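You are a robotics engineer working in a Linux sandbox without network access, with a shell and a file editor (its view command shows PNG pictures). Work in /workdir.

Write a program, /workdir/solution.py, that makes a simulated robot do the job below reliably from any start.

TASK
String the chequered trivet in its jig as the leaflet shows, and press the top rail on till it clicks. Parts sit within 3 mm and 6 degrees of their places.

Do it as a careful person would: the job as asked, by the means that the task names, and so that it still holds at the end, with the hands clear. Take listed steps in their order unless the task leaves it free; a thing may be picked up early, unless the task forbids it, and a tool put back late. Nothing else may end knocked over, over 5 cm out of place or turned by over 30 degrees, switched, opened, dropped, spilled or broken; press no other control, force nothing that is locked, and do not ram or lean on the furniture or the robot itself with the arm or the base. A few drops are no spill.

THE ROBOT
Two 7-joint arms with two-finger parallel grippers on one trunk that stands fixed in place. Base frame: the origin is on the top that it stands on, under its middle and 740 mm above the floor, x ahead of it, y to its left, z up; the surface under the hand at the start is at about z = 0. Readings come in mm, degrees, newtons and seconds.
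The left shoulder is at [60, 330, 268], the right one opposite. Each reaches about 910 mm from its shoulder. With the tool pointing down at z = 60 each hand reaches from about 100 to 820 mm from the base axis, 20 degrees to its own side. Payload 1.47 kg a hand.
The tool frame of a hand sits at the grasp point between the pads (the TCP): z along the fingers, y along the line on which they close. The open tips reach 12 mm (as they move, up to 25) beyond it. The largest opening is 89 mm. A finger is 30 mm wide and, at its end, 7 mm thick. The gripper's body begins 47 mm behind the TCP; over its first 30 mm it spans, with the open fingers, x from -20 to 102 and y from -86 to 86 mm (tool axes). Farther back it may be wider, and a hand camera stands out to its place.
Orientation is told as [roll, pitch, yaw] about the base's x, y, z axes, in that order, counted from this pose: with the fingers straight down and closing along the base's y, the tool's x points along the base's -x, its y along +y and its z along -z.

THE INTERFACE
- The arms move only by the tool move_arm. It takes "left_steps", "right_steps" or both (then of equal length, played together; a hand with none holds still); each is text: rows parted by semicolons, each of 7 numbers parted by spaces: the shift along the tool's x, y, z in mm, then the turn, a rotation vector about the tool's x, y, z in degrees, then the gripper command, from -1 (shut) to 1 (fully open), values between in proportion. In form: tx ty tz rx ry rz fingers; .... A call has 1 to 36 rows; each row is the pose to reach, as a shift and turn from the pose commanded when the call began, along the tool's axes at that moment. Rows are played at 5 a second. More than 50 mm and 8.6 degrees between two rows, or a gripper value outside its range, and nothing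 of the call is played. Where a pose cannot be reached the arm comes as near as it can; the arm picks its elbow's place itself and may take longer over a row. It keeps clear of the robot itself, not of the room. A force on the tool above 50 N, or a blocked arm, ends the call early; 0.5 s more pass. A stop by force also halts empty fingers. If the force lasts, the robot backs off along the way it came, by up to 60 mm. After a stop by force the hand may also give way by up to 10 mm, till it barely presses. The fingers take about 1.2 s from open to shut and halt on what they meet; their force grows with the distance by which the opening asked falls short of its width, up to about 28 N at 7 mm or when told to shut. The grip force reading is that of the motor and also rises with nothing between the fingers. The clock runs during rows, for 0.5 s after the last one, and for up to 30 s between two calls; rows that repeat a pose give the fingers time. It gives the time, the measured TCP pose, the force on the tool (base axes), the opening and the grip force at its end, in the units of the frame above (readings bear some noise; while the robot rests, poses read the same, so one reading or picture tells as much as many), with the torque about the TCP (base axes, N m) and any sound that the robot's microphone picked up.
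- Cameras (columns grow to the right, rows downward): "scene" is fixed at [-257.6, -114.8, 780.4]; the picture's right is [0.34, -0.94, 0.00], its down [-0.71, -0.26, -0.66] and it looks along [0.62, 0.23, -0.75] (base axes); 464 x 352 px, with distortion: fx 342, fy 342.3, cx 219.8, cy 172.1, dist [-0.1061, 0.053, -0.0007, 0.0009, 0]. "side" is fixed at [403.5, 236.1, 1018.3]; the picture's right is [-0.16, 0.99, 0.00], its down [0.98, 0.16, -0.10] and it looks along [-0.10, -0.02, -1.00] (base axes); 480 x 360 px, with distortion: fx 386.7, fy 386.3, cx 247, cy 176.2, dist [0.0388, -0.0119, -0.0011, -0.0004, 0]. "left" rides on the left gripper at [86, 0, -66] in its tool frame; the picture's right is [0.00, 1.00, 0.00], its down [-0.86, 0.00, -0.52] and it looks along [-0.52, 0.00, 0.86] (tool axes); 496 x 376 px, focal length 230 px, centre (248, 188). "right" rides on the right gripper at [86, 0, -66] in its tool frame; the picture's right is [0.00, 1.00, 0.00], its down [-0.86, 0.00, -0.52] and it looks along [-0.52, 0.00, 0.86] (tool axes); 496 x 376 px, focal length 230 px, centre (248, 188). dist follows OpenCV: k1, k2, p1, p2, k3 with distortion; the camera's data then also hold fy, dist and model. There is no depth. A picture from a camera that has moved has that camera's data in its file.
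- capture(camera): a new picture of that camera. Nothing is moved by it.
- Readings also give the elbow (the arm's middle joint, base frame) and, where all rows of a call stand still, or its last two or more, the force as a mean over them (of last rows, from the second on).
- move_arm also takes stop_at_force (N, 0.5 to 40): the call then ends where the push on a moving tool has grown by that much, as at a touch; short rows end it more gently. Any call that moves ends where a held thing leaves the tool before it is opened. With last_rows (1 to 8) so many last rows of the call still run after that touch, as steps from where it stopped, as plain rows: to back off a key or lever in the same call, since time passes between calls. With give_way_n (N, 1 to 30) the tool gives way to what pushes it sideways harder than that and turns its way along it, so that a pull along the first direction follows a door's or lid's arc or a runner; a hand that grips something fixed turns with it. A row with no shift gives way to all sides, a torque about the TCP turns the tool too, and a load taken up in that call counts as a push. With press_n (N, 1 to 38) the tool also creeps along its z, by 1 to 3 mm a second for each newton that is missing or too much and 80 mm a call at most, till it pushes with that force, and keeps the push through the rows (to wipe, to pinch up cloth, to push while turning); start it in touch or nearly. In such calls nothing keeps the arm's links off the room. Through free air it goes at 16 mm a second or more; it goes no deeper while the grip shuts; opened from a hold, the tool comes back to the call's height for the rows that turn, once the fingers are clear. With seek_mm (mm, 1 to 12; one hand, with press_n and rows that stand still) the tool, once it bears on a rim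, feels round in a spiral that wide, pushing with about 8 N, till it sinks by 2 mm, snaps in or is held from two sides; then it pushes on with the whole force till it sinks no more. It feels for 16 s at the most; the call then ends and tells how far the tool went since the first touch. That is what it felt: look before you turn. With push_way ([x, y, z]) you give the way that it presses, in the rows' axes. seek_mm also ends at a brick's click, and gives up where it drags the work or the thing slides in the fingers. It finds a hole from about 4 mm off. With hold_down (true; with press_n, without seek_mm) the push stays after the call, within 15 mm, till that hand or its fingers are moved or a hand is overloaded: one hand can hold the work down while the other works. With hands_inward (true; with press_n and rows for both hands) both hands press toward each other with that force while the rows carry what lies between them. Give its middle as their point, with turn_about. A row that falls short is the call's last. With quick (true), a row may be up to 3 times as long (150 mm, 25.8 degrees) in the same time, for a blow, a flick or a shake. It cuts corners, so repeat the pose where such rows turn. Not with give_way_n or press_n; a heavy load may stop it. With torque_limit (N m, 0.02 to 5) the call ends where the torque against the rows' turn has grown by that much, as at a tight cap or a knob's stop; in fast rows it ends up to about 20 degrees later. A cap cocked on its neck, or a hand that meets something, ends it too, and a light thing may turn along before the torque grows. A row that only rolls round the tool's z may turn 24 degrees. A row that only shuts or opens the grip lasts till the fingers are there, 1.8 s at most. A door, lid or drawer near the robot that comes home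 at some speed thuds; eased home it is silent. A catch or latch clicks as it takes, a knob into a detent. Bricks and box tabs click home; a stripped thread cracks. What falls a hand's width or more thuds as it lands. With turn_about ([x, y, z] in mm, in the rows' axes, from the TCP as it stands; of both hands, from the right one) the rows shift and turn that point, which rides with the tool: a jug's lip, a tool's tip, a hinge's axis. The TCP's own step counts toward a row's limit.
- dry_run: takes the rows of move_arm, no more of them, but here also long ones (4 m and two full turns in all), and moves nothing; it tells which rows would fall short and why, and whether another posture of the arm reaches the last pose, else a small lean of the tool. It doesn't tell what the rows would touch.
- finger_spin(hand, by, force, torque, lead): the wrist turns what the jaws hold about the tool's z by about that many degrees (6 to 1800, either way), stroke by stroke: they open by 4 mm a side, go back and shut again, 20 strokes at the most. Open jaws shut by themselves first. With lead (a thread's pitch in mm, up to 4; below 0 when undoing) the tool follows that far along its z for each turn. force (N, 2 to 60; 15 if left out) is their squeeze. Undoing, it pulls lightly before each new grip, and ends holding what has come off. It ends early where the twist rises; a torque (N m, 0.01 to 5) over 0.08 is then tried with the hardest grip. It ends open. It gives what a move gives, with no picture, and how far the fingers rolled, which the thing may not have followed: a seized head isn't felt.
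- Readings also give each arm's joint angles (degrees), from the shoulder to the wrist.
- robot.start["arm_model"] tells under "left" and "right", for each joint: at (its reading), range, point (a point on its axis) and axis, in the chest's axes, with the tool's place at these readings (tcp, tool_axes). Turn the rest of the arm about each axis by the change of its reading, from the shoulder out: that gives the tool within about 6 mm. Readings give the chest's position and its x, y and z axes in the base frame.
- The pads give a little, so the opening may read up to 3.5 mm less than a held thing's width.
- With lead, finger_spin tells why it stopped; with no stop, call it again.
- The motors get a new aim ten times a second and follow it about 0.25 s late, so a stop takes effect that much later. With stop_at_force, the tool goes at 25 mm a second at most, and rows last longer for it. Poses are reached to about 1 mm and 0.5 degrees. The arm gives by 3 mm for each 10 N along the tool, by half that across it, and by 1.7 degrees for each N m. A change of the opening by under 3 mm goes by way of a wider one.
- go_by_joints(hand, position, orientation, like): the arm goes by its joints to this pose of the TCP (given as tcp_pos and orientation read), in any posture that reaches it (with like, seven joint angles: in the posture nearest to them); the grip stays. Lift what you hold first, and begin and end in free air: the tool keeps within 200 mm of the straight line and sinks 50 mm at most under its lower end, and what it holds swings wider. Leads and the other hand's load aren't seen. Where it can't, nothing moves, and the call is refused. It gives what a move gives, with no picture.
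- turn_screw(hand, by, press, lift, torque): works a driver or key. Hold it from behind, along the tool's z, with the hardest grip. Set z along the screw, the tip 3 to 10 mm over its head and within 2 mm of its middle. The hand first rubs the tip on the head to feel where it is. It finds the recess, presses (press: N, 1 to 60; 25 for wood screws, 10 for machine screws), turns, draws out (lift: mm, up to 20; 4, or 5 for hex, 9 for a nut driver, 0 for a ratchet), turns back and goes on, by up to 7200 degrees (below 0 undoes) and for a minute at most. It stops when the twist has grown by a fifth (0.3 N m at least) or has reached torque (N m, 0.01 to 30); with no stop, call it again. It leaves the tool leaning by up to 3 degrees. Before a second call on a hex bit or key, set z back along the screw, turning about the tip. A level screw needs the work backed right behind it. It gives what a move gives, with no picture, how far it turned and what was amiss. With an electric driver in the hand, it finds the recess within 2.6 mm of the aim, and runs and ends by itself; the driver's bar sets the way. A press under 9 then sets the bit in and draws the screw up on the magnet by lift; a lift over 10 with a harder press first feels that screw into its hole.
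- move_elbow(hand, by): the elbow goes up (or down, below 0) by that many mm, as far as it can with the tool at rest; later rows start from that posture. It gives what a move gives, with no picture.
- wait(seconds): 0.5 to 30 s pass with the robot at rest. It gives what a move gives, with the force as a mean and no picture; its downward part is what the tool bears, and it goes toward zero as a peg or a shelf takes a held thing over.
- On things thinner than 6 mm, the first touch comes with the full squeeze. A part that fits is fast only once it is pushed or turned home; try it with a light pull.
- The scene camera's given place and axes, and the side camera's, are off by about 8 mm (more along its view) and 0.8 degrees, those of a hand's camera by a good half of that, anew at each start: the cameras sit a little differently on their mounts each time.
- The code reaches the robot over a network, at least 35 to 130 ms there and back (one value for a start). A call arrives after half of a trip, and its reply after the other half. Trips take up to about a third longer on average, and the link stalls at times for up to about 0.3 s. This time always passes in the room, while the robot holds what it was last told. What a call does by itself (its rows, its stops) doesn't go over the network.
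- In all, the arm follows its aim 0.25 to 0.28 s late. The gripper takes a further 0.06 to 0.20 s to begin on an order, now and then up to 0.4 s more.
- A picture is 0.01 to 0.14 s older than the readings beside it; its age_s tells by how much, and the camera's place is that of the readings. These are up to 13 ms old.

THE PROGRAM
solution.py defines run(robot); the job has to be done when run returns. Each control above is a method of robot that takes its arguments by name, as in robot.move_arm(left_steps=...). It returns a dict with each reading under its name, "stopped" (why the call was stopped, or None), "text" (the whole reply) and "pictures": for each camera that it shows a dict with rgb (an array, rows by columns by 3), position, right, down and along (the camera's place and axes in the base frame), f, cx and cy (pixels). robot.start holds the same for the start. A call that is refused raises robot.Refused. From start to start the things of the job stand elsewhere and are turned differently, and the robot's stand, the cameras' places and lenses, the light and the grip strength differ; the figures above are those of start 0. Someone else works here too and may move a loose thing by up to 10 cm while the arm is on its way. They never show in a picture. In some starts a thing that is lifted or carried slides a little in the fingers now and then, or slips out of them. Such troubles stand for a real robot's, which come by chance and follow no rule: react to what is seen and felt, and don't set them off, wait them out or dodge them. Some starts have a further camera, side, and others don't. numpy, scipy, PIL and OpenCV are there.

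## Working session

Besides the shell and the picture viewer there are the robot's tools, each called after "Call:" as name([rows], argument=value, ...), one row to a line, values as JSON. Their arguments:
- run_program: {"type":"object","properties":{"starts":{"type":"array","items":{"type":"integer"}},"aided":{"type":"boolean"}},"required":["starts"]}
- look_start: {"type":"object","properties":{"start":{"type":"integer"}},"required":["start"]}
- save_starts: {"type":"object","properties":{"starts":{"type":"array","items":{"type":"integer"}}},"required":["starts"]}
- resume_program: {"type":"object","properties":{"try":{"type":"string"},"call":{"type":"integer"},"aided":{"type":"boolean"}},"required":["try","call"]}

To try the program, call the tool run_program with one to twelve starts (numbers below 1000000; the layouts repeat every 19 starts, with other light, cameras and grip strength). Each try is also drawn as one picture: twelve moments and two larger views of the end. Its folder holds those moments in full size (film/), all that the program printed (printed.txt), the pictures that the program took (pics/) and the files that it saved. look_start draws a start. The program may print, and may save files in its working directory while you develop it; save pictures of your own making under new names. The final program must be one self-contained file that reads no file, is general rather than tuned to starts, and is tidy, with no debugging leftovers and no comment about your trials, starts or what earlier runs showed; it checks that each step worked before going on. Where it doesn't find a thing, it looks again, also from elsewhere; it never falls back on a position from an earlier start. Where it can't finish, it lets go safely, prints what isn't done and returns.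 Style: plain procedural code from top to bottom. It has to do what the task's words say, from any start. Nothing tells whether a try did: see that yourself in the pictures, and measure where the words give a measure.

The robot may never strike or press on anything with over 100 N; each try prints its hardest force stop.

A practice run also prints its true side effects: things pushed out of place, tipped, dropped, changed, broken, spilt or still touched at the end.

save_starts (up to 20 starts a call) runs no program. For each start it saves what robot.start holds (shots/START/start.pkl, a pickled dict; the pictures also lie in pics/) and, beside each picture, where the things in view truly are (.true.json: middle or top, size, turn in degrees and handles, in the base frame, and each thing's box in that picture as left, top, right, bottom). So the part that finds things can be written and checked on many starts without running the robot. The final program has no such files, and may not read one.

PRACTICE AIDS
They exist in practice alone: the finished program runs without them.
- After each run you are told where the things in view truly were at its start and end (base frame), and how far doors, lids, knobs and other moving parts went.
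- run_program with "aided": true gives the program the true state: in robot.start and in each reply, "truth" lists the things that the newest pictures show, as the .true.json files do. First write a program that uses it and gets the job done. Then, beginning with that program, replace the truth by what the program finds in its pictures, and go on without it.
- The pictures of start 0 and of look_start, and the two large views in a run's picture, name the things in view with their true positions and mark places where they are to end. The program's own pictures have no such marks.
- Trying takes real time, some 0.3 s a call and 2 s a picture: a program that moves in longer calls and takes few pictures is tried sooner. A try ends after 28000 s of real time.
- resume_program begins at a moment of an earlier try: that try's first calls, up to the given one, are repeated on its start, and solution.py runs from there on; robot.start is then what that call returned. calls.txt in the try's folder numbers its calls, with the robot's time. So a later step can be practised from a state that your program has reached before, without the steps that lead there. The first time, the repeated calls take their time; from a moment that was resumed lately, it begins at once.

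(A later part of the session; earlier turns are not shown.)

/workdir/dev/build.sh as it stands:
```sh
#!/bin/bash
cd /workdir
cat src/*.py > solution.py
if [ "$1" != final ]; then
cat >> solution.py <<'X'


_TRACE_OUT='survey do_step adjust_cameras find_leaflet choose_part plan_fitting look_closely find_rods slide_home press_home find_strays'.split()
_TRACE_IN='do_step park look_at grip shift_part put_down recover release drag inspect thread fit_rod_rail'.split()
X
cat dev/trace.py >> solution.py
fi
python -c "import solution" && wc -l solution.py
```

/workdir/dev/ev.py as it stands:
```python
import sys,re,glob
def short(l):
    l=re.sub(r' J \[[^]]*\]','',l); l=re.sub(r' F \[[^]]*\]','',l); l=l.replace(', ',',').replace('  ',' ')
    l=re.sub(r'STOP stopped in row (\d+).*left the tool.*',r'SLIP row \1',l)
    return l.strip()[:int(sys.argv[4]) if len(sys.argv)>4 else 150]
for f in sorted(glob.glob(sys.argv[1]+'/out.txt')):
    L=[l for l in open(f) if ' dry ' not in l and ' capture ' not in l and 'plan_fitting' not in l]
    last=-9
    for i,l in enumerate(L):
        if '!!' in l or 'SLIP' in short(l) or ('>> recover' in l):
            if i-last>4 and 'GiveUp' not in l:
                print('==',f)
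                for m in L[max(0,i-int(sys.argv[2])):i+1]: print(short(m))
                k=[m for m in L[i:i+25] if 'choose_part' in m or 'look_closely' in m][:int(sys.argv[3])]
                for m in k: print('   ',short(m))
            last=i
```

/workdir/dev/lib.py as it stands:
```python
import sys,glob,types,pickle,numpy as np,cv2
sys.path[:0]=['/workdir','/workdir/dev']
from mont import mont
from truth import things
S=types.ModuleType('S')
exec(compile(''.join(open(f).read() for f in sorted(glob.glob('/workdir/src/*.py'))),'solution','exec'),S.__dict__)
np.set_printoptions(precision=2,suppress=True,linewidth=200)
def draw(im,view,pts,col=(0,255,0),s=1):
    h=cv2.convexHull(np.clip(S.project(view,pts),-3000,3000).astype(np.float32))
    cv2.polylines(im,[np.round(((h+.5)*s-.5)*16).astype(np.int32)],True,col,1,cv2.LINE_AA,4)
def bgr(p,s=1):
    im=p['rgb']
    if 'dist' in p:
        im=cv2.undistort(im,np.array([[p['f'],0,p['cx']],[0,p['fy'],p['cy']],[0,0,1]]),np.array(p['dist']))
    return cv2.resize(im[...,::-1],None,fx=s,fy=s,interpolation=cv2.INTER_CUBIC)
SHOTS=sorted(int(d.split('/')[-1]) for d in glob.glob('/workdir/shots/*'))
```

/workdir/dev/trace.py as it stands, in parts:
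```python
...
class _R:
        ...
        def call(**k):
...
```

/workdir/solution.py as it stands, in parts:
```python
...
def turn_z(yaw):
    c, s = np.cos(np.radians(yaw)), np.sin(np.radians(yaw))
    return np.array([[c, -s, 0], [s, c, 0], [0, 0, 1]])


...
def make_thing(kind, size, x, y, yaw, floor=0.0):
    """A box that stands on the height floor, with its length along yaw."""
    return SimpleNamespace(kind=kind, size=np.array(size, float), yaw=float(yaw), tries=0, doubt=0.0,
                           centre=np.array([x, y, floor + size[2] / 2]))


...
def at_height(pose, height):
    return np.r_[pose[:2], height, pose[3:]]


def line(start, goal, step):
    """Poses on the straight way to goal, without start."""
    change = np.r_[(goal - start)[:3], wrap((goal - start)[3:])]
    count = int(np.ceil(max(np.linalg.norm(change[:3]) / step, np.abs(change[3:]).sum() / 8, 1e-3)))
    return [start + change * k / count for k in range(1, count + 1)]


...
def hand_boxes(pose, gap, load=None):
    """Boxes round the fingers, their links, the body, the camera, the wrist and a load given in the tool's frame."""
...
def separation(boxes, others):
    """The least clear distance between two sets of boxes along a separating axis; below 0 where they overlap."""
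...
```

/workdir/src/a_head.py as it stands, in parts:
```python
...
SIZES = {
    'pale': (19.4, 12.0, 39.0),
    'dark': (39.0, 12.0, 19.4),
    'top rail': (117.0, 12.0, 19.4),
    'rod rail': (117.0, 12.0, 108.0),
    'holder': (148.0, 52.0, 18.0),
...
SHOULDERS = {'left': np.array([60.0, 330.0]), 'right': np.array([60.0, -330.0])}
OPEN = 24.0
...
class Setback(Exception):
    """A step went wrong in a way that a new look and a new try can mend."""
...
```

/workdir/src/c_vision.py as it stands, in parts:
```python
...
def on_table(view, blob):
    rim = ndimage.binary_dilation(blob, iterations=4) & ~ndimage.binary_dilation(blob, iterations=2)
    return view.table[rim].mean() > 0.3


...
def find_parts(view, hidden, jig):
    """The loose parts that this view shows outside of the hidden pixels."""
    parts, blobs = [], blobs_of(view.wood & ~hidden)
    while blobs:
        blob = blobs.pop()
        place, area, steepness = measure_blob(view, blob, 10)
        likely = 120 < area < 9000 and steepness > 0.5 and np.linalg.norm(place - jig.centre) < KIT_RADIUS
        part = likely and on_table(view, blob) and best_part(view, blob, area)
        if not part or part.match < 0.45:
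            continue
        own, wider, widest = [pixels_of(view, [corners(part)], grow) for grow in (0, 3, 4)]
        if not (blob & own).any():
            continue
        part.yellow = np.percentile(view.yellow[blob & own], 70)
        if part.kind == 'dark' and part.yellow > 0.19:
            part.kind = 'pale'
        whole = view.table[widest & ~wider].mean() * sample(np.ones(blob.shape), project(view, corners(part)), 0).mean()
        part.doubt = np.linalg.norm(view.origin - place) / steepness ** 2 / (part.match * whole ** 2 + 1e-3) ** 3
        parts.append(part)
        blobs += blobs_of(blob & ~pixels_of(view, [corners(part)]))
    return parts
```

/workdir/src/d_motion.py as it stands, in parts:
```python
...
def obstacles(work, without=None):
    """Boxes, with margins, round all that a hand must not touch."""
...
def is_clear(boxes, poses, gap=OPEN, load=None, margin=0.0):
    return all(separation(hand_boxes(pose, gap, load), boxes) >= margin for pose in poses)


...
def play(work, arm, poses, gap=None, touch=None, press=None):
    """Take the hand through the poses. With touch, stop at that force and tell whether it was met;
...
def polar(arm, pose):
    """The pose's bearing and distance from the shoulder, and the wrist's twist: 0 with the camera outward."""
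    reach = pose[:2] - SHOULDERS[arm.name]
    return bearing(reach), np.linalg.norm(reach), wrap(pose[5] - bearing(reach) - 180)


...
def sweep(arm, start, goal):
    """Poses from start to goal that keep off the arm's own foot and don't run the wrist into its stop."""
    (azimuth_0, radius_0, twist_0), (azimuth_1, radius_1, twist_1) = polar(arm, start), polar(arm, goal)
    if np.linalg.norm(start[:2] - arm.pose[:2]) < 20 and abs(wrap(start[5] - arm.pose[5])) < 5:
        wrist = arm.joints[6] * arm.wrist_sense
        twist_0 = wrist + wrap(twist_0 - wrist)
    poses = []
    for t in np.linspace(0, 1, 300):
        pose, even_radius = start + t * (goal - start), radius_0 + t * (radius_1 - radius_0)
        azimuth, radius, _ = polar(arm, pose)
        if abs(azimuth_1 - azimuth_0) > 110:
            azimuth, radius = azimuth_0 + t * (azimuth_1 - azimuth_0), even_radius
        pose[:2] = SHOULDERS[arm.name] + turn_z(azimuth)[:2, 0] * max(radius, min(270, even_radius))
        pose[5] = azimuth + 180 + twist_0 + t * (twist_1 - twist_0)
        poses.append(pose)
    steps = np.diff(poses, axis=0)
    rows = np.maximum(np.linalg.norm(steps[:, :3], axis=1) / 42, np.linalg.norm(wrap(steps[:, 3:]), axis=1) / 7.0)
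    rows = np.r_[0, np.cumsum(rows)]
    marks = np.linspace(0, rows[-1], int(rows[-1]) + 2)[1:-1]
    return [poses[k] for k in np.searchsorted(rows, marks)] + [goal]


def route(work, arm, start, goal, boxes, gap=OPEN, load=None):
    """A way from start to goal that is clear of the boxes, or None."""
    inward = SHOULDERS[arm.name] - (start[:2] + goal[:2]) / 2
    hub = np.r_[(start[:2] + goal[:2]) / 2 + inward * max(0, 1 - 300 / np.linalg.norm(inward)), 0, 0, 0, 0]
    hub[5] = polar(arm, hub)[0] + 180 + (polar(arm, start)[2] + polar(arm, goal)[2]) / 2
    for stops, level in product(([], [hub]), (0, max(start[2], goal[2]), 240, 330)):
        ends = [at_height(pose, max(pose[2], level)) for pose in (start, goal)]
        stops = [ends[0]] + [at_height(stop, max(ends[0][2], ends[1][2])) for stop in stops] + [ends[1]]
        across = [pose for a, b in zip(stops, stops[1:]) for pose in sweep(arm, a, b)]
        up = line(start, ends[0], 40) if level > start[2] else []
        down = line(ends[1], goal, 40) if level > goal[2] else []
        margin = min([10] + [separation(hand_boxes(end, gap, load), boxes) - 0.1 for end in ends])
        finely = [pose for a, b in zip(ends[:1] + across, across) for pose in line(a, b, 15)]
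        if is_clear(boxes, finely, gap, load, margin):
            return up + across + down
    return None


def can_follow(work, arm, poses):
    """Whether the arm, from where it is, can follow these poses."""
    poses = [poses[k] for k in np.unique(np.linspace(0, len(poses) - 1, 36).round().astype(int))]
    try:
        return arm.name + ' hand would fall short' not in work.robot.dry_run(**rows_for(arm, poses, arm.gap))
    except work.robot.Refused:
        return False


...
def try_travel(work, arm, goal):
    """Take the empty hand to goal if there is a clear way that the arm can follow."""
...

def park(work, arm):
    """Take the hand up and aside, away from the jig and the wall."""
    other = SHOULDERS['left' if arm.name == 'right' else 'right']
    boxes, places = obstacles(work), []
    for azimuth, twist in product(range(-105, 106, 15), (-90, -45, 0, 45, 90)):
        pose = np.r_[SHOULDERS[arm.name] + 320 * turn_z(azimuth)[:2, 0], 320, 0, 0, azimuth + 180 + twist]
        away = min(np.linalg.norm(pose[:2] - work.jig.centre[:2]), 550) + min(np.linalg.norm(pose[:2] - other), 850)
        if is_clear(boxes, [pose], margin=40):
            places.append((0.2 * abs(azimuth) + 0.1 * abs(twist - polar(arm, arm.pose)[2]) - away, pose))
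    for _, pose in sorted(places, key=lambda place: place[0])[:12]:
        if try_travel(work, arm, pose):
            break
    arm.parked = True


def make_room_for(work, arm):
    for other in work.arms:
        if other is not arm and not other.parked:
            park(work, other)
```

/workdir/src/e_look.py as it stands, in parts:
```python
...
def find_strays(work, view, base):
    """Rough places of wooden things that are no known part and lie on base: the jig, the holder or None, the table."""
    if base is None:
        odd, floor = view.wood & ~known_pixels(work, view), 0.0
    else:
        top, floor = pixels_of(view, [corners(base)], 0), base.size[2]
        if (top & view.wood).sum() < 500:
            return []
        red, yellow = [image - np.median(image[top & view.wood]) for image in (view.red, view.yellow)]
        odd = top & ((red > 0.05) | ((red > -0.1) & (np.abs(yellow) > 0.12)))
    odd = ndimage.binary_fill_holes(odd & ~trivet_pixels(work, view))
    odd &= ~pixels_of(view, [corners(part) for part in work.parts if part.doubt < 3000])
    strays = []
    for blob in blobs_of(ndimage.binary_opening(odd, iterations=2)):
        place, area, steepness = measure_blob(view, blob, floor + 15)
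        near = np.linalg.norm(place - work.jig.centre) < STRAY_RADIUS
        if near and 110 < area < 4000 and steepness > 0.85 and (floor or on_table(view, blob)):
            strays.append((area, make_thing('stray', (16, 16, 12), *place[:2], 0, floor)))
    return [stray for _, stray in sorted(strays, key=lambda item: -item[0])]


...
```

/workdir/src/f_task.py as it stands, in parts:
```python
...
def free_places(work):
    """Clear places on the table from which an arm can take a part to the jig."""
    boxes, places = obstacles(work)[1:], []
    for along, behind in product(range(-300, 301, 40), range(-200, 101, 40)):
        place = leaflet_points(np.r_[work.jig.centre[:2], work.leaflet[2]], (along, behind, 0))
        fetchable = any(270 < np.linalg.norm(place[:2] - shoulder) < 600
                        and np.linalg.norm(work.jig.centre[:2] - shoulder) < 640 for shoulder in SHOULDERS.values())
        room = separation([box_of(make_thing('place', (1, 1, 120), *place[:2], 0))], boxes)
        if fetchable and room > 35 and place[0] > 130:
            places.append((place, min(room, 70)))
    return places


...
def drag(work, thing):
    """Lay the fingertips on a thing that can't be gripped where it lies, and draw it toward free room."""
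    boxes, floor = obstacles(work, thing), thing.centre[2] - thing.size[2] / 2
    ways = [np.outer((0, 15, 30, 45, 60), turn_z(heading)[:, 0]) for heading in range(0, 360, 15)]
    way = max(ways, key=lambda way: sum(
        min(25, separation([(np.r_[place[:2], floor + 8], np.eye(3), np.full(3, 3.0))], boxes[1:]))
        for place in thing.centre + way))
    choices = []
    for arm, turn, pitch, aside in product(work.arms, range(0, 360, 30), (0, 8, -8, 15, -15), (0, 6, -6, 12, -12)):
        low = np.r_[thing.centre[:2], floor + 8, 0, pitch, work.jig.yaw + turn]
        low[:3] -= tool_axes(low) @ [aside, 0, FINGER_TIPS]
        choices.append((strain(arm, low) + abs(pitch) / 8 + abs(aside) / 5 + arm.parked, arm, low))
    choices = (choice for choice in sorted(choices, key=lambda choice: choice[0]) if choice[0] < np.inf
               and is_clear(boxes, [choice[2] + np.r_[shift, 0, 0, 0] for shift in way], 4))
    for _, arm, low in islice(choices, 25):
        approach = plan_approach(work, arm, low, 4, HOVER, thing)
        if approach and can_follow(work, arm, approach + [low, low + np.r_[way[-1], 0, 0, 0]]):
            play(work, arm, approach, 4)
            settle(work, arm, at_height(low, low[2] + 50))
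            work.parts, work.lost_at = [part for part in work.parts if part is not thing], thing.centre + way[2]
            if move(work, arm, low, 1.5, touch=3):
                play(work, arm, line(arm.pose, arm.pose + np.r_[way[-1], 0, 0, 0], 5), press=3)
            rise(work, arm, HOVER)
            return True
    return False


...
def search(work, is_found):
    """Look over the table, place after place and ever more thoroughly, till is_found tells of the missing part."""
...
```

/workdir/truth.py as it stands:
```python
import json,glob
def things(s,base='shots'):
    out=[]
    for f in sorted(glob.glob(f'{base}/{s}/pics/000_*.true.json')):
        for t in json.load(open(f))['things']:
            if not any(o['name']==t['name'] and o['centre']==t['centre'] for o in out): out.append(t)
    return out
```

```bash
cd /workdir && for s in 9 12 15 18; do python dev/ev.py runs/021_start$s 2 2 150; done; grep -c "drag" runs/021_start*/out.txt | tr '\n' ' '; grep -h REAL runs/021_start*/out.txt | tr '\n' ' '
```

```text
== runs/021_start9/out.txt
122  #76 mv r 5 [179.9,17.6,107.4] [-0.1,0.0,-59.3] gap 12.3
124  #77 mv r 7 [280.4,-108.9,182.5] [0.2,0.2,-89.9] gap 0.0  HEARD thud
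124 >> recover
== runs/021_start9/out.txt
282  #190 mv r 1 [406.8,-24.4,176.6] [-0.3,0.0,-79.7] gap 24.2
284  #191 mv r 4 [406.5,-24.6,75.4] [-0.3,-0.1,-79.7] gap 24.2
284 !! grip Setback('the part is no longer where it was seen')
    288 << choose_part dark = <dark [428.5 -123.4 9.7] y13 h19 m0.98 d1126 t0 Y0.07>
    306 << look_closely . <dark [428.5 -123.4 9.7] y13 h19 m0.98 d1126 t1 Y0.07> = <dark [428.1 -122.9 9.7] y13 h19 m0.89 d414 t1 Y0.05>
== runs/021_start9/out.txt
778 truth rod [280,-60,68]y-90t0 pale[280,-70,91]y-90t0 dark[280,-61,43]y90t0 pale[281,-90,52]y-90t0 dark[279,-100,81]y-90t0 pale[280,-109,52]y90t0 da
778 truth rod [280,-60,68]y-90t0 pale[280,-70,91]y-90t0 dark[280,-61,43]y90t0 pale[281,-90,52]y-90t0 dark[279,-100,81]y-90t0 pale[280,-109,52]y90t0 da
778 >> recover
== runs/021_start12/out.txt
602  #396 mv l 1 [171.0,79.5,27.4] [0.2,-0.1,119.5] gap 12.5
603  #397 mv l 5 [170.3,80.1,90.5] [0.2,0.0,119.5] gap 12.5
606  #398 mv l 12 [277.9,168.8,165.8] [0.3,-0.1,178.3] gap 0.0 SLIP row 12
    614 << choose_part dark = <dark [229.5 120.8 9.7] y150 h19 m0.96 d362 t0 Y0.02>
    618 << look_closely . <dark [229.5 120.8 9.7] y150 h19 m0.96 d362 t1 Y0.02> = <dark [229.7 121.1 9.7] y148 h19 m0.74 d735 t1 Y0.03>
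== runs/021_start12/out.txt
694 truth rod [330,340,68]y-90t0 pale[330,370,52]y90t0 dark[331,301,81]y-90t0 pale[331,311,52]y90t0 dark[331,379,81]y-90t0 pale[331,292,52]y-90t0 dark
694 truth rod [330,340,68]y-90t0 pale[330,370,52]y90t0 dark[331,301,81]y-90t0 pale[331,311,52]y90t0 dark[331,379,81]y-90t0 pale[331,292,52]y-90t0 dark
694 >> recover
== runs/021_start15/out.txt
176  #117 mv l 5 [468.3,55.3,108.3] [0.0,-0.1,105.3] gap 12.4
178  #118 mv l 6 [330.1,-12.7,181.8] [-0.3,0.0,90.1] gap 1.2  HEARD thud
178 >> recover
    194 << choose_part pale = <pale [324.2 219.3 19.5] y147 h39 m0.93 d1352 t0 Y0.48>
    197 << look_closely . <pale [324.2 219.3 19.5] y147 h39 m0.93 d1352 t1 Y0.48> = <pale [324.8 218.9 19.5] y147 h39 m0.88 d425 t1 Y0.39>
== runs/021_start15/out.txt
637 truth rod [330,-60,68]y-90t0 pale[330,-110,52]y90t0 dark[330,-100,81]y-90t0 pale[330,-51,91]y-89t180 dark[330,-22,81]y-90t0 pale[331,-71,91]y-90t0
637 truth rod [330,-60,68]y-90t0 pale[330,-110,52]y90t0 dark[330,-100,81]y-90t0 pale[330,-51,91]y-89t180 dark[330,-22,81]y-90t0 pale[331,-71,91]y-90t0
637 >> recover
== runs/021_start18/out.txt
258  #178 mv r 5 [163.3,27.5,91.4] [-0.1,0.1,172.6] gap 12.2
260  #179 mv r 8 [236.0,10.7,166.1] [0.2,0.1,-145.2] gap 12.2
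262  #180 mv r 8 [306.6,-3.8,167.7] [0.0,-0.2,-103.8] gap 0.0 SLIP row 8
    267 << choose_part dark = <dark [380.5 -219.1 9.7] y94 h19 m0.94 d826 t0 Y0.03>
    270 << look_closely . <dark [380.5 -219.1 9.7] y94 h19 m0.94 d826 t1 Y0.03> = <dark [380.5 -219.0 9.7] y93 h19 m0.94 d344 t1 Y0.02>
== runs/021_start18/out.txt
654 truth rod [330,-10,68]y-90t0 pale[329,0,91]y90t0 dark[330,-48,81]y-90t0 pale[329,39,52]y90t0 dark[330,30,81]y90t0 pale[331,-19,91]y-90t0 dark[329,
654 truth rod [330,-10,68]y-90t0 pale[329,0,91]y90t0 dark[330,-48,81]y-90t0 pale[329,39,52]y90t0 dark[330,30,81]y90t0 pale[331,-19,91]y-90t0 dark[329,
654 >> recover
runs/021_start0/out.txt:0 runs/021_start12/out.txt:0 runs/021_start13/out.txt:1 runs/021_start14/out.txt:0 runs/021_start15/out.txt:0 runs/021_start16/out.txt:0 runs/021_start18/out.txt:0 runs/021_start2/out.txt:0 runs/021_start7/out.txt:1 runs/021_start8/out.txt:1 runs/021_start9/out.txt:3 492 REAL 808 CPU 41 703 REAL 1142 CPU 50 599 REAL 937 CPU 39 675 REAL 1015 CPU 36 646 REAL 1014 CPU 35 604 REAL 964 CPU 37 662 REAL 1072 CPU 48 521 REAL 800 CPU 33 674 REAL 1025 CPU 41 632 REAL 998 CPU 39 787 REAL 1184 CPU 48 
```

```bash
cd /workdir && grep -n "#37[7-9] \|#38[0-9] \|#39[0-9] \|#40[0-9] " runs/021_start7/out.txt | cut -c1-260; grep "#1[23][0-9] " runs/021_start8/out.txt | sed -n 4,13p | cut -c1-200;  grep "#2[23][0-9] " runs/021_start16/out.txt | sed -n 8,13p | cut -c1-200; ls runs/021_start7/film; grep -h -A12 ">> drag" runs/021_start{7,8,9,13}/out.txt | grep "drag\|TOUCH\|P3\| 3 " | cut -c1-170
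```

```text
591:548   #377 elbow r [-43.0, -271.5, 540.5] J [-38, -33, -16, 130, -9, 82, -81] 
592:548   #378 dry left hand would fall short: row 26, 27, 28, 29, 30, 31, 32, 33, 34, 35, 36 (row 26: the arm would meet the other arm; short by 31.0 mm and 5.0 degrees; another posture of the arm reaches the last pose)
593:548   #379 dry left hand would fall short: row 26, 27, 28, 29, 30, 31, 32, 33, 34, 35, 36 (row 26: the arm would meet the other arm; short by 23.0 mm and 4.0 degrees; another posture of the arm reaches the last pose)
594:548   #380 dry right hand would fall short: row 23 (row 23: the arm would meet the robot's body; short by 30.0 mm and 0.0 degrees; another posture of the arm reaches the last pose)
595:548   #381 dry every row is in reach
596:548   #382 dry every row is in reach
597:552   #383 mv r 9 [303.6, -293.2, 223.7] [0.2, 6.2, -170.5] F [0.2, 0.3, -0.7] gap 48.4 J [-20, -59, 23, 159, 22, 72, -22]   
598:556   #384 mv r 9 [38.3, -176.1, 94.8] [0.2, 15.1, 162.7] F [0.1, 0.2, -1.5] gap 48.4 J [93, -58, 29, 179, 13, 65, 118]   
600:557   #385 mv r 1 [38.3, -176.0, 94.8] [0.3, 15.0, 162.7] F [-0.1, -0.4, -1.4] gap 48.4 J [93, -58, 29, 179, 13, 65, 118]   
601:558   #386 mv r 1 [37.7, -175.2, 75.8] [0.5, 15.1, 162.8] F [-0.1, 0.0, -0.2] gap 48.4 J [98, -52, 23, 181, 8, 58, 124]   
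602:558   #387 capture {'camera': 'right'}
603:559   #388 mv r 9 [37.6, -175.0, 76.0] [0.4, 15.0, 162.8] F [-0.1, 0.0, 0.7] gap 48.4 J [98, -52, 23, 181, 8, 58, 124] 8  
607:560   #389 mv r 1 [37.7, -175.1, 75.9] [0.3, 15.0, 162.5] F [-0.9, 0.3, 0.4] gap 56.6 J [98, -52, 23, 181, 8, 58, 124]   
608:560   #390 dry every row is in reach
609:561   #391 mv r 5 [38.1, -175.8, 174.9] [0.3, 14.9, 162.5] F [-0.6, 0.2, -0.4] gap 56.6 J [95, -64, 18, 169, 3, 82, 119]   
610:562   #392 elbow r [95.7, -565.9, 448.3] J [101, -62, 12, 169, -1, 82, 124] 
614:562   #393 dry every row is in reach
615:567   #394 mv l 11 [409.3, 150.4, 260.2] [0.1, 10.8, 113.6] F [0.6, 0.0, -0.1] gap 24.5 J [-8, -25, 27, 135, 22, 62, -58]   
616:570   #395 mv l 11 [79.9, -124.8, 210.3] [0.5, 20.9, 58.8] F [5.5, 1.8, 3.4] gap 24.5 J [25, -20, 54, 136, 43, 48, -68]   
617:570   #396 capture {'camera': 'left'}
621:570   #397 dry every row is in reach
622:572   #398 mv l 5 [101.9, -157.1, 191.9] [-1.1, 24.1, 28.5] F [3.9, 2.2, 31.4] gap 24.5 J [21, 2, 56, 125, 28, 49, -92]   
625:572   #399 mv l 1 [101.8, -157.3, 191.9] [-1.0, 24.2, 28.6] F [4.9, 2.4, 32.1] gap 32.4 J [21, 2, 57, 125, 28, 49, -92]   
626:572   #400 dry every row is in reach
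627:573   #401 mv l 1 [101.8, -157.4, 191.9] [-1.0, 24.2, 28.6] F [4.1, 2.0, 31.5] gap 32.4 J [21, 2, 57, 125, 28, 49, -92]   
630:573   #402 dry every row is in reach
631:575   #403 mv l 1 [102.6, -154.8, 183.9] [0.0, 22.6, 28.7] F [8.2, -1.5, 42.9] gap 24.5 J [21, 4, 57, 125, 25, 49, -90]   
632:575   #404 capture {'camera': 'left'}
636:575   #405 dry every row is in reach
637:577   #406 mv l 5 [88.3, -122.9, 173.6] [-1.4, 22.8, 57.7] F [1.0, 0.4, -0.1] gap 24.5 J [31, -14, 51, 141, 43, 36, -72]  STOP stopped in row 5 (left hand): the force on the tool passed its limit at 50 N (the readings are from after the  
640:578   #407 mv l 1 [88.8, -122.6, 173.9] [-1.8, 22.1, 57.7] F [1.0, 0.2, 0.6] gap 32.3 J [30, -14, 52, 141, 42, 36, -71]   
641:578   #408 dry every row is in reach
642:579   #409 mv l 1 [88.6, -122.1, 175.3] [-1.8, 22.1, 57.6] F [0.3, 0.0, 0.8] gap 32.3 J [30, -14, 52, 141, 42, 37, -71]   
193   #123 capture {'camera': 'right'}
195   #124 mv r 1 [75.7, 139.6, 175.0] [0.1, 0.1, 112.8] F [0.2, -0.7, 0.3] gap 24.0 J [-58, -4, 145, 122, 3, 55, 153]   
196   #125 mv r 4 [76.6, 141.1, 78.8] [0.1, 0.1, 112.8] F [0.0, -0.3, 0.8] gap 24.0 J [-58, -16, 145, 127, 14, 41, 145]   
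196   #126 capture {'camera': 'right'}
198   #127 mv r 7 [75.8, 140.6, 45.4] [0.1, 0.0, 112.8] F [-0.1, -0.3, -0.8] gap 24.0 J [-60, -21, 149, 128, 18, 36, 142] 8  
200   #128 mv r 1 [75.8, 140.5, 45.3] [0.1, 0.1, 112.8] F [-0.1, -0.4, 0.6] gap 12.4 J [-60, -21, 149, 128, 18, 36, 142]   
201   #129 mv r 5 [75.8, 141.4, 108.2] [0.1, 0.1, 112.8] F [-0.1, 0.5, 0.0] gap 12.4 J [-59, -12, 146, 126, 10, 45, 148]   
202   #130 mv r 8 [75.3, 142.3, 172.7] [0.1, 0.1, 112.9] F [0.3, -0.4, -0.1] gap 12.4 J [-55, -5, 142, 122, 4, 54, 152]   
202   #131 dry right hand would fall short: row 1 (row 1: the arm would meet the other arm; short by 18.0 mm and 0.0 degrees; no clear posture reaches the last pose from here; it does with the tool tu
202   #132 dry right hand would fall short: row 1 (row 1: the arm would meet the other arm; short by 13.0 mm and 0.0 degrees; no clear posture reaches the last pose from here; it does with the tool tu
319   #227 mv l 1 [170.1, -180.7, 30.8] [-0.3, 27.9, 101.8] F [-0.1, 0.5, 0.4] gap 49.0 J [78, 23, 1, 139, 6, -10, -5]   
321   #228 mv l 6 [169.4, -180.6, 163.2] [-0.3, 28.0, 101.9] F [0.7, -0.3, -0.7] gap 49.0 J [85, 2, -7, 139, 0, 12, 0]   
321   #229 dry every row is in reach
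322   #230 mv l 2 [155.6, -123.0, 196.5] [0.0, 20.2, 102.4] F [-0.6, -0.1, 0.1] gap 24.0 J [84, -11, -6, 142, -3, 29, 3]   
323   #231 mv l 1 [155.5, -123.0, 196.5] [-0.1, 20.2, 102.4] F [-0.4, 1.0, 0.1] gap 32.0 J [84, -11, -6, 142, -3, 29, 3]   
323   #232 dry every row is in reach
00_0s.png
01_27s.png
02_75s.png
03_100s.png
04_126s.png
05_158s.png
06_226s.png
07_283s.png
08_350s.png
09_433s.png
10_597s.png
11_674s.png
618 >> drag <stray [280.8 -83.3 20.0] y0 h12 m0.00 d0 t0 Y0.00>
592 >> drag <stray [277.3 -84.0 20.0] y0 h12 m0.00 d0 t0 Y0.00>
141 >> drag <stray [256.3 -78.8 20.0] y0 h12 m0.00 d0 t0 Y0.00>
146   #93 mv r 3 [248.2, -79.8, 98.7] [0.0, -14.9, 0.2] F [0.7, 0.0, 0.4] gap 4.0 J [49, -23, 10, 165, -18, 30, -107]   
150   #95 mv r 34 [250.6, -78.1, 77.8] [0.1, -14.9, 0.1] F [-0.7, 0.3, -0.2] gap 4.0 J [46, -17, 12, 166, -22, 25, -103] 3 TOUCH 
153   #96 mv r 12 [194.0, -78.5, 64.1] [0.0, -14.9, 0.1] F [-0.3, 0.0, 0.2] gap 4.0 J [52, -20, 18, 170, -19, 25, -94] P3  
157 >> drag <stray [259.1 -81.3 20.0] y0 h12 m0.00 d0 t0 Y0.00>
162   #105 mv r 3 [253.8, -80.8, 97.5] [-0.1, -8.1, 0.0] F [0.0, -0.1, -0.5] gap 3.8 J [56, -20, -1, 162, -12, 34, -115]   
167   #108 mv r 34 [250.4, -80.5, 77.7] [0.1, -8.1, 0.4] F [0.7, 0.2, 0.3] gap 3.8 J [55, -16, 0, 164, -14, 29, -114] 3 TOUCH 
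170   #109 mv r 12 [191.6, -80.6, 67.9] [0.0, -8.1, 0.5] F [-0.4, 0.2, 0.5] gap 3.8 J [60, -21, 6, 169, -11, 28, -105] P3  
288 >> drag <stray [300.8 -7.1 20.0] y0 h12 m0.00 d0 t0 Y0.00>
494 >> drag <stray [302.4 -64.4 20.0] y0 h12 m0.00 d0 t0 Y0.00>
```

```bash
cd /workdir && grep -n "drag\|find_strays\|inspect\|shift_part" runs/021_start9/out.txt | cut -c1-150 | head -30; cat > dev/pic.py <<'X'
"""pic.py run call... : the pictures taken by these capture calls of the trace"""
import sys,re,glob,os
def pics(run):
    caps=[int(m) for m in re.findall(r'#(\d+) capture',open(run+'/out.txt').read())]
    fs=sorted((f for f in glob.glob(run+'/pics/*.png') if not os.path.basename(f).startswith('000')),key=lambda f:int(os.path.basename(f).split('_')[0]))
    return dict(zip(caps,fs))
def before(run,pattern):
    out=[];last=None;P=pics(run)
    for l in open(run+'/out.txt'):
        m=re.search(r'#(\d+) capture',l)
        if m: last=int(m.group(1))
        if re.search(pattern,l) and last in P: out.append(P[last])
    return out
if __name__=='__main__': print(' '.join(f for r in sys.argv[2:] for f in before(r,sys.argv[1])))
X
python dev/mont.py $(python dev/pic.py '>> drag' runs/021_start{9,7,8,13}) -o /tmp/m.png -s 2 -c 3 --crop 100 20 400 260
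```

```text
124:139 >> inspect [280.4 -108.9 182.5] 300 (<jig [280.1 -60.0 7.0] y90 h14 m0.00 d0 t0 Y0.00>)
129:141 << find_strays . <jig [280.1 -60.0 7.0] y90 h14 m0.00 d0 t0 Y0.00> = (<stray [256.3 -78.8 20.0] y0 h12 m0.00 d0 t0 Y0.00>)
130:141 >> drag <stray [256.3 -78.8 20.0] y0 h12 m0.00 d0 t0 Y0.00>
144:157 << find_strays . <jig [280.1 -60.0 7.0] y90 h14 m0.00 d0 t0 Y0.00> = (<stray [259.1 -81.3 20.0] y0 h12 m0.00 d0 t0 Y0.00>)
145:157 >> drag <stray [259.1 -81.3 20.0] y0 h12 m0.00 d0 t0 Y0.00>
160:174 << find_strays . <jig [280.1 -60.0 7.0] y90 h14 m0.00 d0 t0 Y0.00> = ()
296:286 >> inspect [406.7 -25.4 9.7] 300 (<jig [280.1 -60.0 7.0] y90 h14 m0.00 d0 t0 Y0.00>)
301:288 << find_strays . <jig [280.1 -60.0 7.0] y90 h14 m0.00 d0 t0 Y0.00> = (<stray [300.8 -7.1 20.0] y0 h12 m0.00 d0 t0 Y0.00>)
302:288 >> drag <stray [300.8 -7.1 20.0] y0 h12 m0.00 d0 t0 Y0.00>
377:356 >> shift_part <pale [57.5 60.0 19.5] y123 h39 m0.60 d1241 t1 Y0.31>
402:388 >> inspect [159.7 79.7 19.5] 300 (<jig [280.1 -60.0 7.0] y90 h14 m0.00 d0 t0 Y0.00>)
407:391 << find_strays . <jig [280.1 -60.0 7.0] y90 h14 m0.00 d0 t0 Y0.00> = ()
444:416 >> shift_part <pale [223.9 -124.2 6.0] y170 h12 m0.77 d3211 t1 Y0.51>
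468:449 >> inspect [160.0 -40.3 6.0] 300 (<jig [280.1 -60.0 7.0] y90 h14 m0.00 d0 t0 Y0.00>)
473:451 << find_strays . <jig [280.1 -60.0 7.0] y90 h14 m0.00 d0 t0 Y0.00> = ()
480:453 >> shift_part <pale [161.3 -36.8 6.0] y60 h12 m0.89 d380 t1 Y0.41>
499:474 >> inspect [199.6 119.8 19.5] 300 (<jig [280.1 -60.0 7.0] y90 h14 m0.00 d0 t0 Y0.00>)
504:477 << find_strays . <jig [280.1 -60.0 7.0] y90 h14 m0.00 d0 t0 Y0.00> = ()
554:520 >> shift_part <dark [169.7 -266.1 9.7] y173 h19 m0.96 d299 t1 Y-0.01>
585:552 >> inspect [160.1 -80.3 9.7] 300 (<jig [280.1 -60.0 7.0] y90 h14 m0.00 d0 t0 Y0.00>)
591:557 << find_strays . <jig [280.1 -60.0 7.0] y90 h14 m0.00 d0 t0 Y0.00> = ()
654:600 >> shift_part <dark [154.1 -188.4 9.7] y164 h19 m0.94 d309 t1 Y-0.01>
676:625 >> inspect [240.5 -240.1 9.7] 300 (<jig [280.1 -60.0 7.0] y90 h14 m0.00 d0 t0 Y0.00>)
682:629 << find_strays . <jig [280.1 -60.0 7.0] y90 h14 m0.00 d0 t0 Y0.00> = ()
739:674 >> shift_part <dark [217.7 -378.2 9.7] y49 h19 m0.92 d341 t1 Y-0.01>
763:705 >> inspect [160.0 -40.3 9.7] 300 (<jig [280.1 -60.0 7.0] y90 h14 m0.00 d0 t0 Y0.00>)
769:708 << find_strays . <jig [280.1 -60.0 7.0] y90 h14 m0.00 d0 t0 Y0.00> = ()
```

View /tmp/m.png

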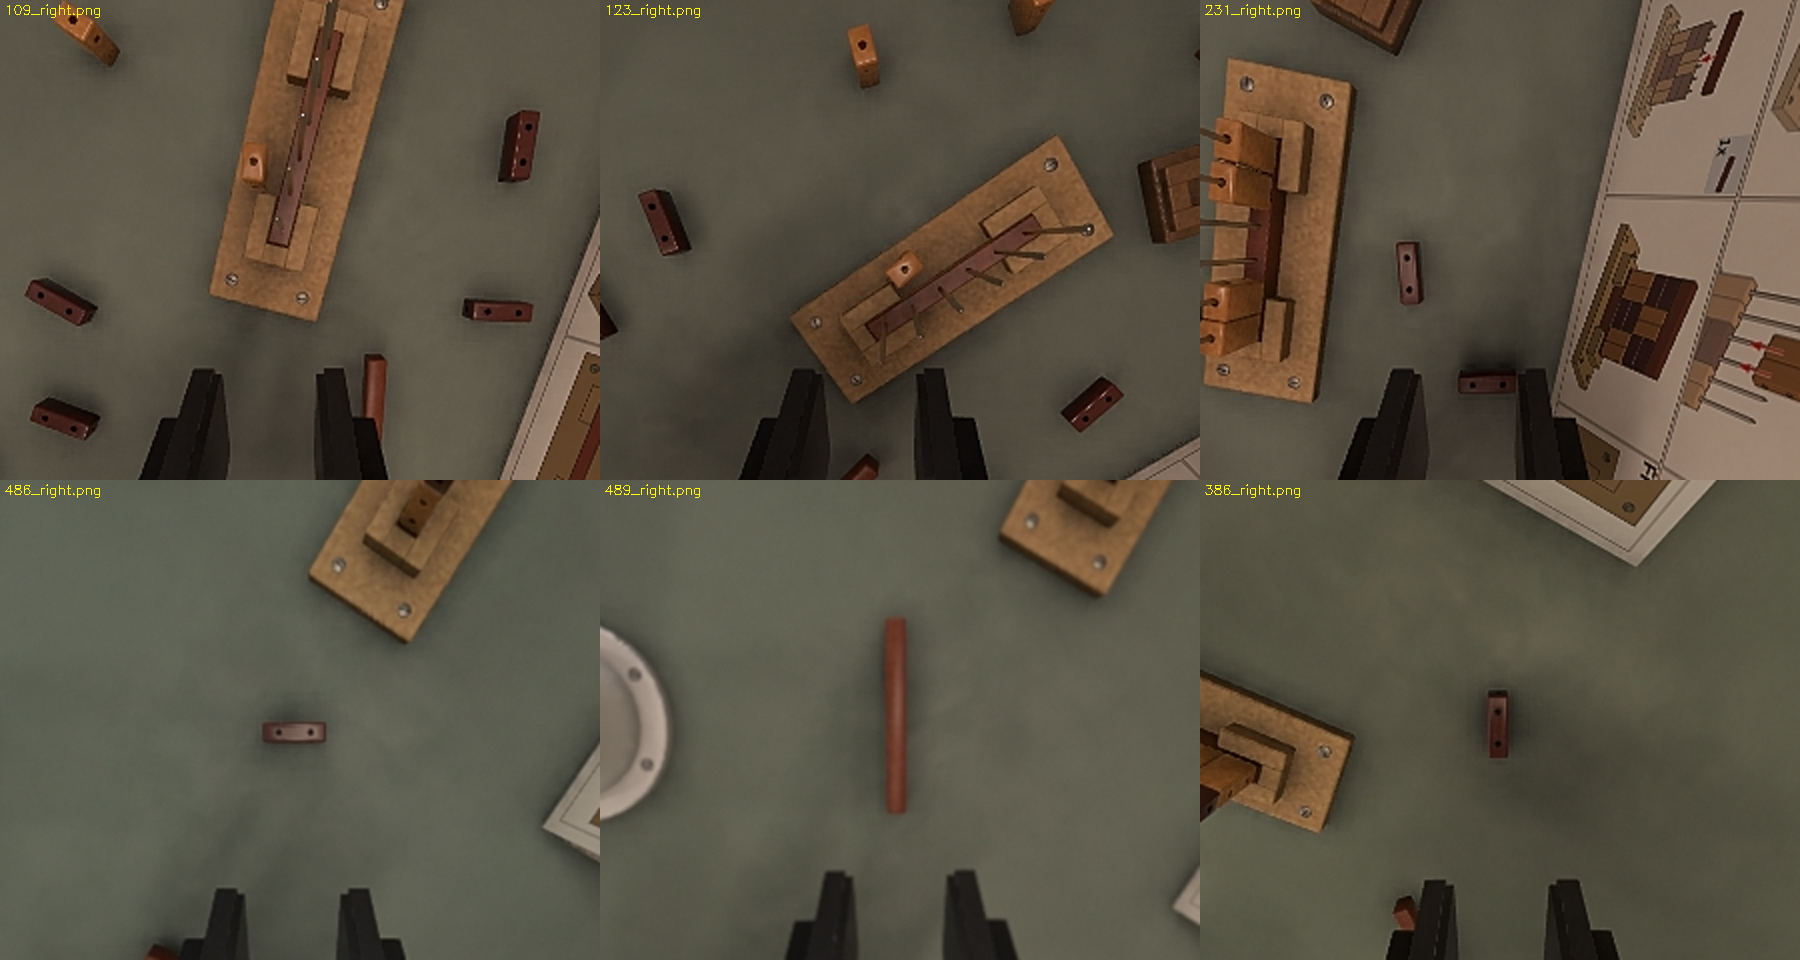

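```bash
cd /workdir && cp -r src bak/src_021 && python - <<'X'
def sub(f,a,b):
    s=open(f).read(); assert s.count(a)==1,(f,a,s.count(a)); open(f,'w').write(s.replace(a,b))
A='src/a_head.py';C='src/c_vision.py';D='src/d_motion.py';E='src/e_look.py'; F='src/f_task.py'
s=open(D).read()
a=s.index('def route('); b=s.index('def can_follow')
s=s[:a]+'''def route(work, arm, start, goal, boxes, gap=OPEN, load=None):
    """A way from start to goal that is clear of the boxes, or None."""
    inward = SHOULDERS[arm.name] - (start[:2] + goal[:2]) / 2
    hub = np.r_[(start[:2] + goal[:2]) / 2 + inward * max(0, 1 - 300 / np.linalg.norm(inward)), 0, 0, 0, 0]
    hub[5] = polar(arm, hub)[0] + 180 + (polar(arm, start)[2] + polar(arm, goal)[2]) / 2
    ahead = [np.r_[260, pose[1:]] for pose in (start, goal) if pose[0] < 220]
    for stops, level in product([[], [hub]] + [ahead] * bool(ahead), (0, max(start[2], goal[2]), 240, 330)):
        ends = [at_height(pose, max(pose[2], level)) for pose in (start, goal)]
        stops = [ends[0]] + [at_height(stop, max(ends[0][2], ends[1][2])) for stop in stops] + [ends[1]]
        across = [pose for a, b in zip(stops, stops[1:]) for pose in sweep(arm, a, b)]
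        up = line(start, ends[0], 40) if level > start[2] else []
        down = line(ends[1], goal, 40) if level > goal[2] else []
        margin = min([10] + [separation(hand_boxes(end, gap, load), boxes) - 0.1 for end in ends])
        finely = [pose for a, b in zip(ends[:1] + across, across) for pose in line(a, b, 15)]
        if is_clear(boxes, finely, gap, load, margin):
            return up + across + down
    return None


'''+s[b:]
a=s.index('def park(')
s=s[:a]+'''def park(work, arm):
    """Take the hand up and aside, away from the jig, the wall and the other arm; tells whether it got there."""
    other = SHOULDERS[arm.name] * [1, -1]
    boxes, places = obstacles(work), []
    for azimuth, radius, twist in product(range(-105, 106, 15), (320, 420), (-90, -45, 0, 45, 90)):
        pose = np.r_[SHOULDERS[arm.name] + radius * turn_z(azimuth)[:2, 0], 330, 0, 0, azimuth + 180 + twist]
        away = min(np.linalg.norm(pose[:2] - work.jig.centre[:2]), 550) + min(np.linalg.norm(pose[:2] - other), 850)
        if abs(pose[1]) < 660 and is_clear(boxes, [pose], margin=40):
            turn = abs(azimuth) + abs(twist - polar(arm, arm.pose)[2])
            places.append((0.2 * turn - 0.6 * radius - away, pose))
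    places = [pose for _, pose in sorted(places, key=lambda place: place[0])]
    arm.parked = any(try_travel(work, arm, pose) for pose in places[:6] + places[6:60:4])
    return arm.parked


def make_room_for(work, arm):
    """Get the other hand out of the way."""
    other = work.arms[arm is work.arms[0]]
    if other.parked or park(work, other):
        return
    ahead = line(other.pose, other.pose + [120, 0, 60, 0, 0, 0], 20)
    if is_clear(obstacles(work), ahead[-1:]):
        play(work, other, ahead)
    if not park(work, other):
        raise Setback(f'the {other.name} hand is in the way')
'''
open(D,'w').write(s)
sub(E,"steepness > 0.85 and (floor or on_table(view, blob))","(steepness > 0.94 if floor else steepness > 0.85 and on_table(view, blob))")
sub(F,"""                play(work, arm, line(arm.pose, arm.pose + np.r_[way[-1], 0, 0, 0], 5), press=3)""",
"""                play(work, arm, [arm.pose] * 7 + line(arm.pose, arm.pose + np.r_[way[-1], 0, 0, 0], 4), press=3.5)""")
sub(F,"""        fetchable = any(270 < np.linalg.norm(place[:2] - shoulder) < 600
                        and np.linalg.norm(work.jig.centre[:2] - shoulder) < 640 for shoulder in SHOULDERS.values())
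""","""        radii, to_jig = [np.linalg.norm(point[:2] - list(SHOULDERS.values()), axis=1) for point in (place, work.jig.centre)]
        fetchable = radii.min() > 250 and np.any((radii < 600) & (to_jig < 640))
""")
sub(F,"""            continue
        plan = not part.tries""","""            continue
        plan = not part.tries""")
sub('dev/ev.py',"('>> recover' in l)","('>> recover' in l and i<len(L)-12)")
X
dev/build.sh; cat dev/exp_slip.py >> solution.py; python -c "import solution"; python - <<'X'
import sys; sys.path.insert(0,'/workdir/dev')
from lib import *
from types import SimpleNamespace as N
w=N(jig=S.make_thing('jig',S.SIZES['jig'],280,-10,90),leaflet=np.array([457,55,-88.]),done=10,holder=None,parts=[],holder_full=False)
arm=N(name='right',pose=np.array([38.1,-175.8,174.9,0.3,14.9,162.5]),joints=[0]*6+[124],wrist_sense=1)
w.arms=[arm]
def tt(work,arm,goal):
    way=S.route(work,arm,arm.pose,goal,S.obstacles(work)); print(goal,way and len(way)); return bool(way)
S.try_travel=tt; print(S.separation(S.hand_boxes(arm.pose,24),S.obstacles(w))); S.park(w,arm); print(len(S.free_places(w)))
X
```

```text
1408 solution.py
23.728572321336614
[ 423.73 -540.    330.      0.      0.     60.  ] None
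[ 356.98 -626.98  330.      0.      0.     45.  ] None
[ 423.73 -540.    330.      0.      0.    105.  ] None
[ 356.98 -626.98  330.      0.      0.     90.  ] None
[ 423.73 -540.    330.      0.      0.    150.  ] None
[ 356.98 -626.98  330.      0.      0.    135.  ] None
[ 423.73 -540.    330.      0.      0.    195.  ] None
[ 220.   -607.13  330.      0.      0.     30.  ] None
[ -22.82 -639.1   330.      0.      0.    -15.  ] None
[ 465.69 -438.7   330.      0.      0.     75.  ] None
[ 286.27 -556.27  330.      0.      0.    135.  ] None
[ -22.82 -639.1   330.      0.      0.     75.  ] None
[ 465.69 -438.7   330.      0.      0.    165.  ] None
[ 286.27 -556.27  330.      0.      0.    225.  ] None
[ -22.82 -639.1   330.      0.      0.    165.  ] None
[ 337.13 -490.    330.      0.      0.    150.  ] None
[ 369.1  -412.82  330.      0.      0.     75.  ] None
[ 480. -330.  330.    0.    0.  270.] None
[ 380. -330.  330.    0.    0.  180.] None
[ 465.69 -221.3   330.      0.      0.    150.  ] None
43
```

```bash
cd /workdir && cat > /tmp/t.py <<'X'
import sys; sys.path.insert(0,'/workdir/dev')
from lib import *
from types import SimpleNamespace as N
st=pickle.load(open('/workdir/shots/7/start.pkl','rb')); print([st['arm_model'][h]['axis'][6] for h in ('left','right')])
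w=N(jig=S.make_thing('jig',S.SIZES['jig'],280,-10,90),leaflet=np.array([457,55,-88.]),done=10,holder=None,parts=[],holder_full=False)
arm=N(name='right',pose=np.array([38.1,-175.8,174.9,0.3,14.9,162.5]),joints=[0]*6+[124],wrist_sense=-1)
w.arms=[arm]
def tt(work,arm,goal):
    way=S.route(work,arm,arm.pose,goal,S.obstacles(work)); print(goal,way and len(way)); 
    if way: print(np.array(way))
    return bool(way)
S.try_travel=tt; S.park(w,arm)
X
python /tmp/t.py; grep -n "park right" -A3 runs/021_start7/out.txt | sed -n '/562/,+4p' | cut -c1-150; grep -n "" runs/021_start7/out.txt | sed -n 609,616p | cut -c1-150
```

```text
[[0.0, 0.0, 1.0], [0.0005, -0.0002, -1.0]]
[ 423.73 -540.    330.      0.      0.     60.  ] None
[ 356.98 -626.98  330.      0.      0.     45.  ] None
[ 423.73 -540.    330.      0.      0.    105.  ] None
[ 356.98 -626.98  330.      0.      0.     90.  ] None
[ 423.73 -540.    330.      0.      0.    150.  ] 17
[[  68.88 -171.88  198.24    0.25   12.66  159.9 ]
 [ 102.34 -175.34  215.88    0.22   10.96  154.37]
 [ 132.03 -185.1   228.85    0.2     9.72  148.09]
 [ 156.77 -198.87  239.22    0.18    8.72  141.96]
 [ 178.7  -216.71  249.08    0.16    7.77  135.72]
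 [ 197.91 -238.97  259.45    0.14    6.78  129.35]
 [ 213.74 -265.84  271.38    0.11    5.63  123.02]
 [ 225.04 -297.12  286.43    0.08    4.19  117.24]
 [ 230.44 -329.12  305.62    0.05    2.34  113.42]
 [ 230.92 -357.9   330.      0.      0.    112.94]
 [ 260.66 -384.2   330.      0.      0.    115.21]
 [ 289.47 -410.99  330.      0.      0.    119.2 ]
 [ 314.75 -437.07  330.      0.      0.    124.54]
 [ 343.12 -463.87  330.      0.      0.    130.53]
 [ 371.5  -490.67  330.      0.      0.    137.06]
 [ 397.94 -515.64  330.      0.      0.    143.49]
 [ 423.73 -540.    330.      0.      0.    150.  ]]
613:562 >> park right
614-562   #393 dry every row is in reach
615-567   #394 mv l 11 [409.3, 150.4, 260.2] [0.1, 10.8, 113.6] F [0.6, 0.0, -0.1] gap 24.5 J [-8, -25, 27, 135, 22, 62, -58]   
616-570   #395 mv l 11 [79.9, -124.8, 210.3] [0.5, 20.9, 58.8] F [5.5, 1.8, 3.4] gap 24.5 J [25, -20, 54, 136, 43, 48, -68]   
--
609:561   #391 mv r 5 [38.1, -175.8, 174.9] [0.3, 14.9, 162.5] F [-0.6, 0.2, -0.4] gap 56.6 J [95, -64, 18, 169, 3, 82, 119]   
610:562   #392 elbow r [95.7, -565.9, 448.3] J [101, -62, 12, 169, -1, 82, 124] 
611:562 >> inspect [44.6 -178.2 9.7] 300 (<jig [280.0 -9.9 7.0] y90 h14 m0.00 d0 t0 Y0.00>)
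612:562 >> look_at [44.6 -178.2 0.0] 300
613:562 >> park right
614:562   #393 dry every row is in reach
615:567   #394 mv l 11 [409.3, 150.4, 260.2] [0.1, 10.8, 113.6] F [0.6, 0.0, -0.1] gap 24.5 J [-8, -25, 27, 135, 22, 62, -58]   
616:570   #395 mv l 11 [79.9, -124.8, 210.3] [0.5, 20.9, 58.8] F [5.5, 1.8, 3.4] gap 24.5 J [25, -20, 54, 136, 43, 48, -68]   
```

```bash
cd /workdir && python - <<'X'
def sub(f,a,b):
    s=open(f).read(); assert s.count(a)==1,(f,a,s.count(a)); open(f,'w').write(s.replace(a,b))
D='src/d_motion.py'
sub(D,'''    (azimuth_0, radius_0, twist_0), (azimuth_1, radius_1, twist_1) = polar(arm, start), polar(arm, goal)
''','''    if start[1] == goal[1] and np.array_equal(start[3:], goal[3:]):
        return line(start, goal, 40)
    (azimuth_0, radius_0, twist_0), (azimuth_1, radius_1, twist_1) = polar(arm, start), polar(arm, goal)
''')
X
python /tmp/t.py | grep -v "^ \[\|^\[\["; dev/build.sh; cat dev/exp_slip.py >> solution.py; python -c "import solution"
```

```text
[ 423.73 -540.    330.      0.      0.     60.  ] 22
1410 solution.py
```

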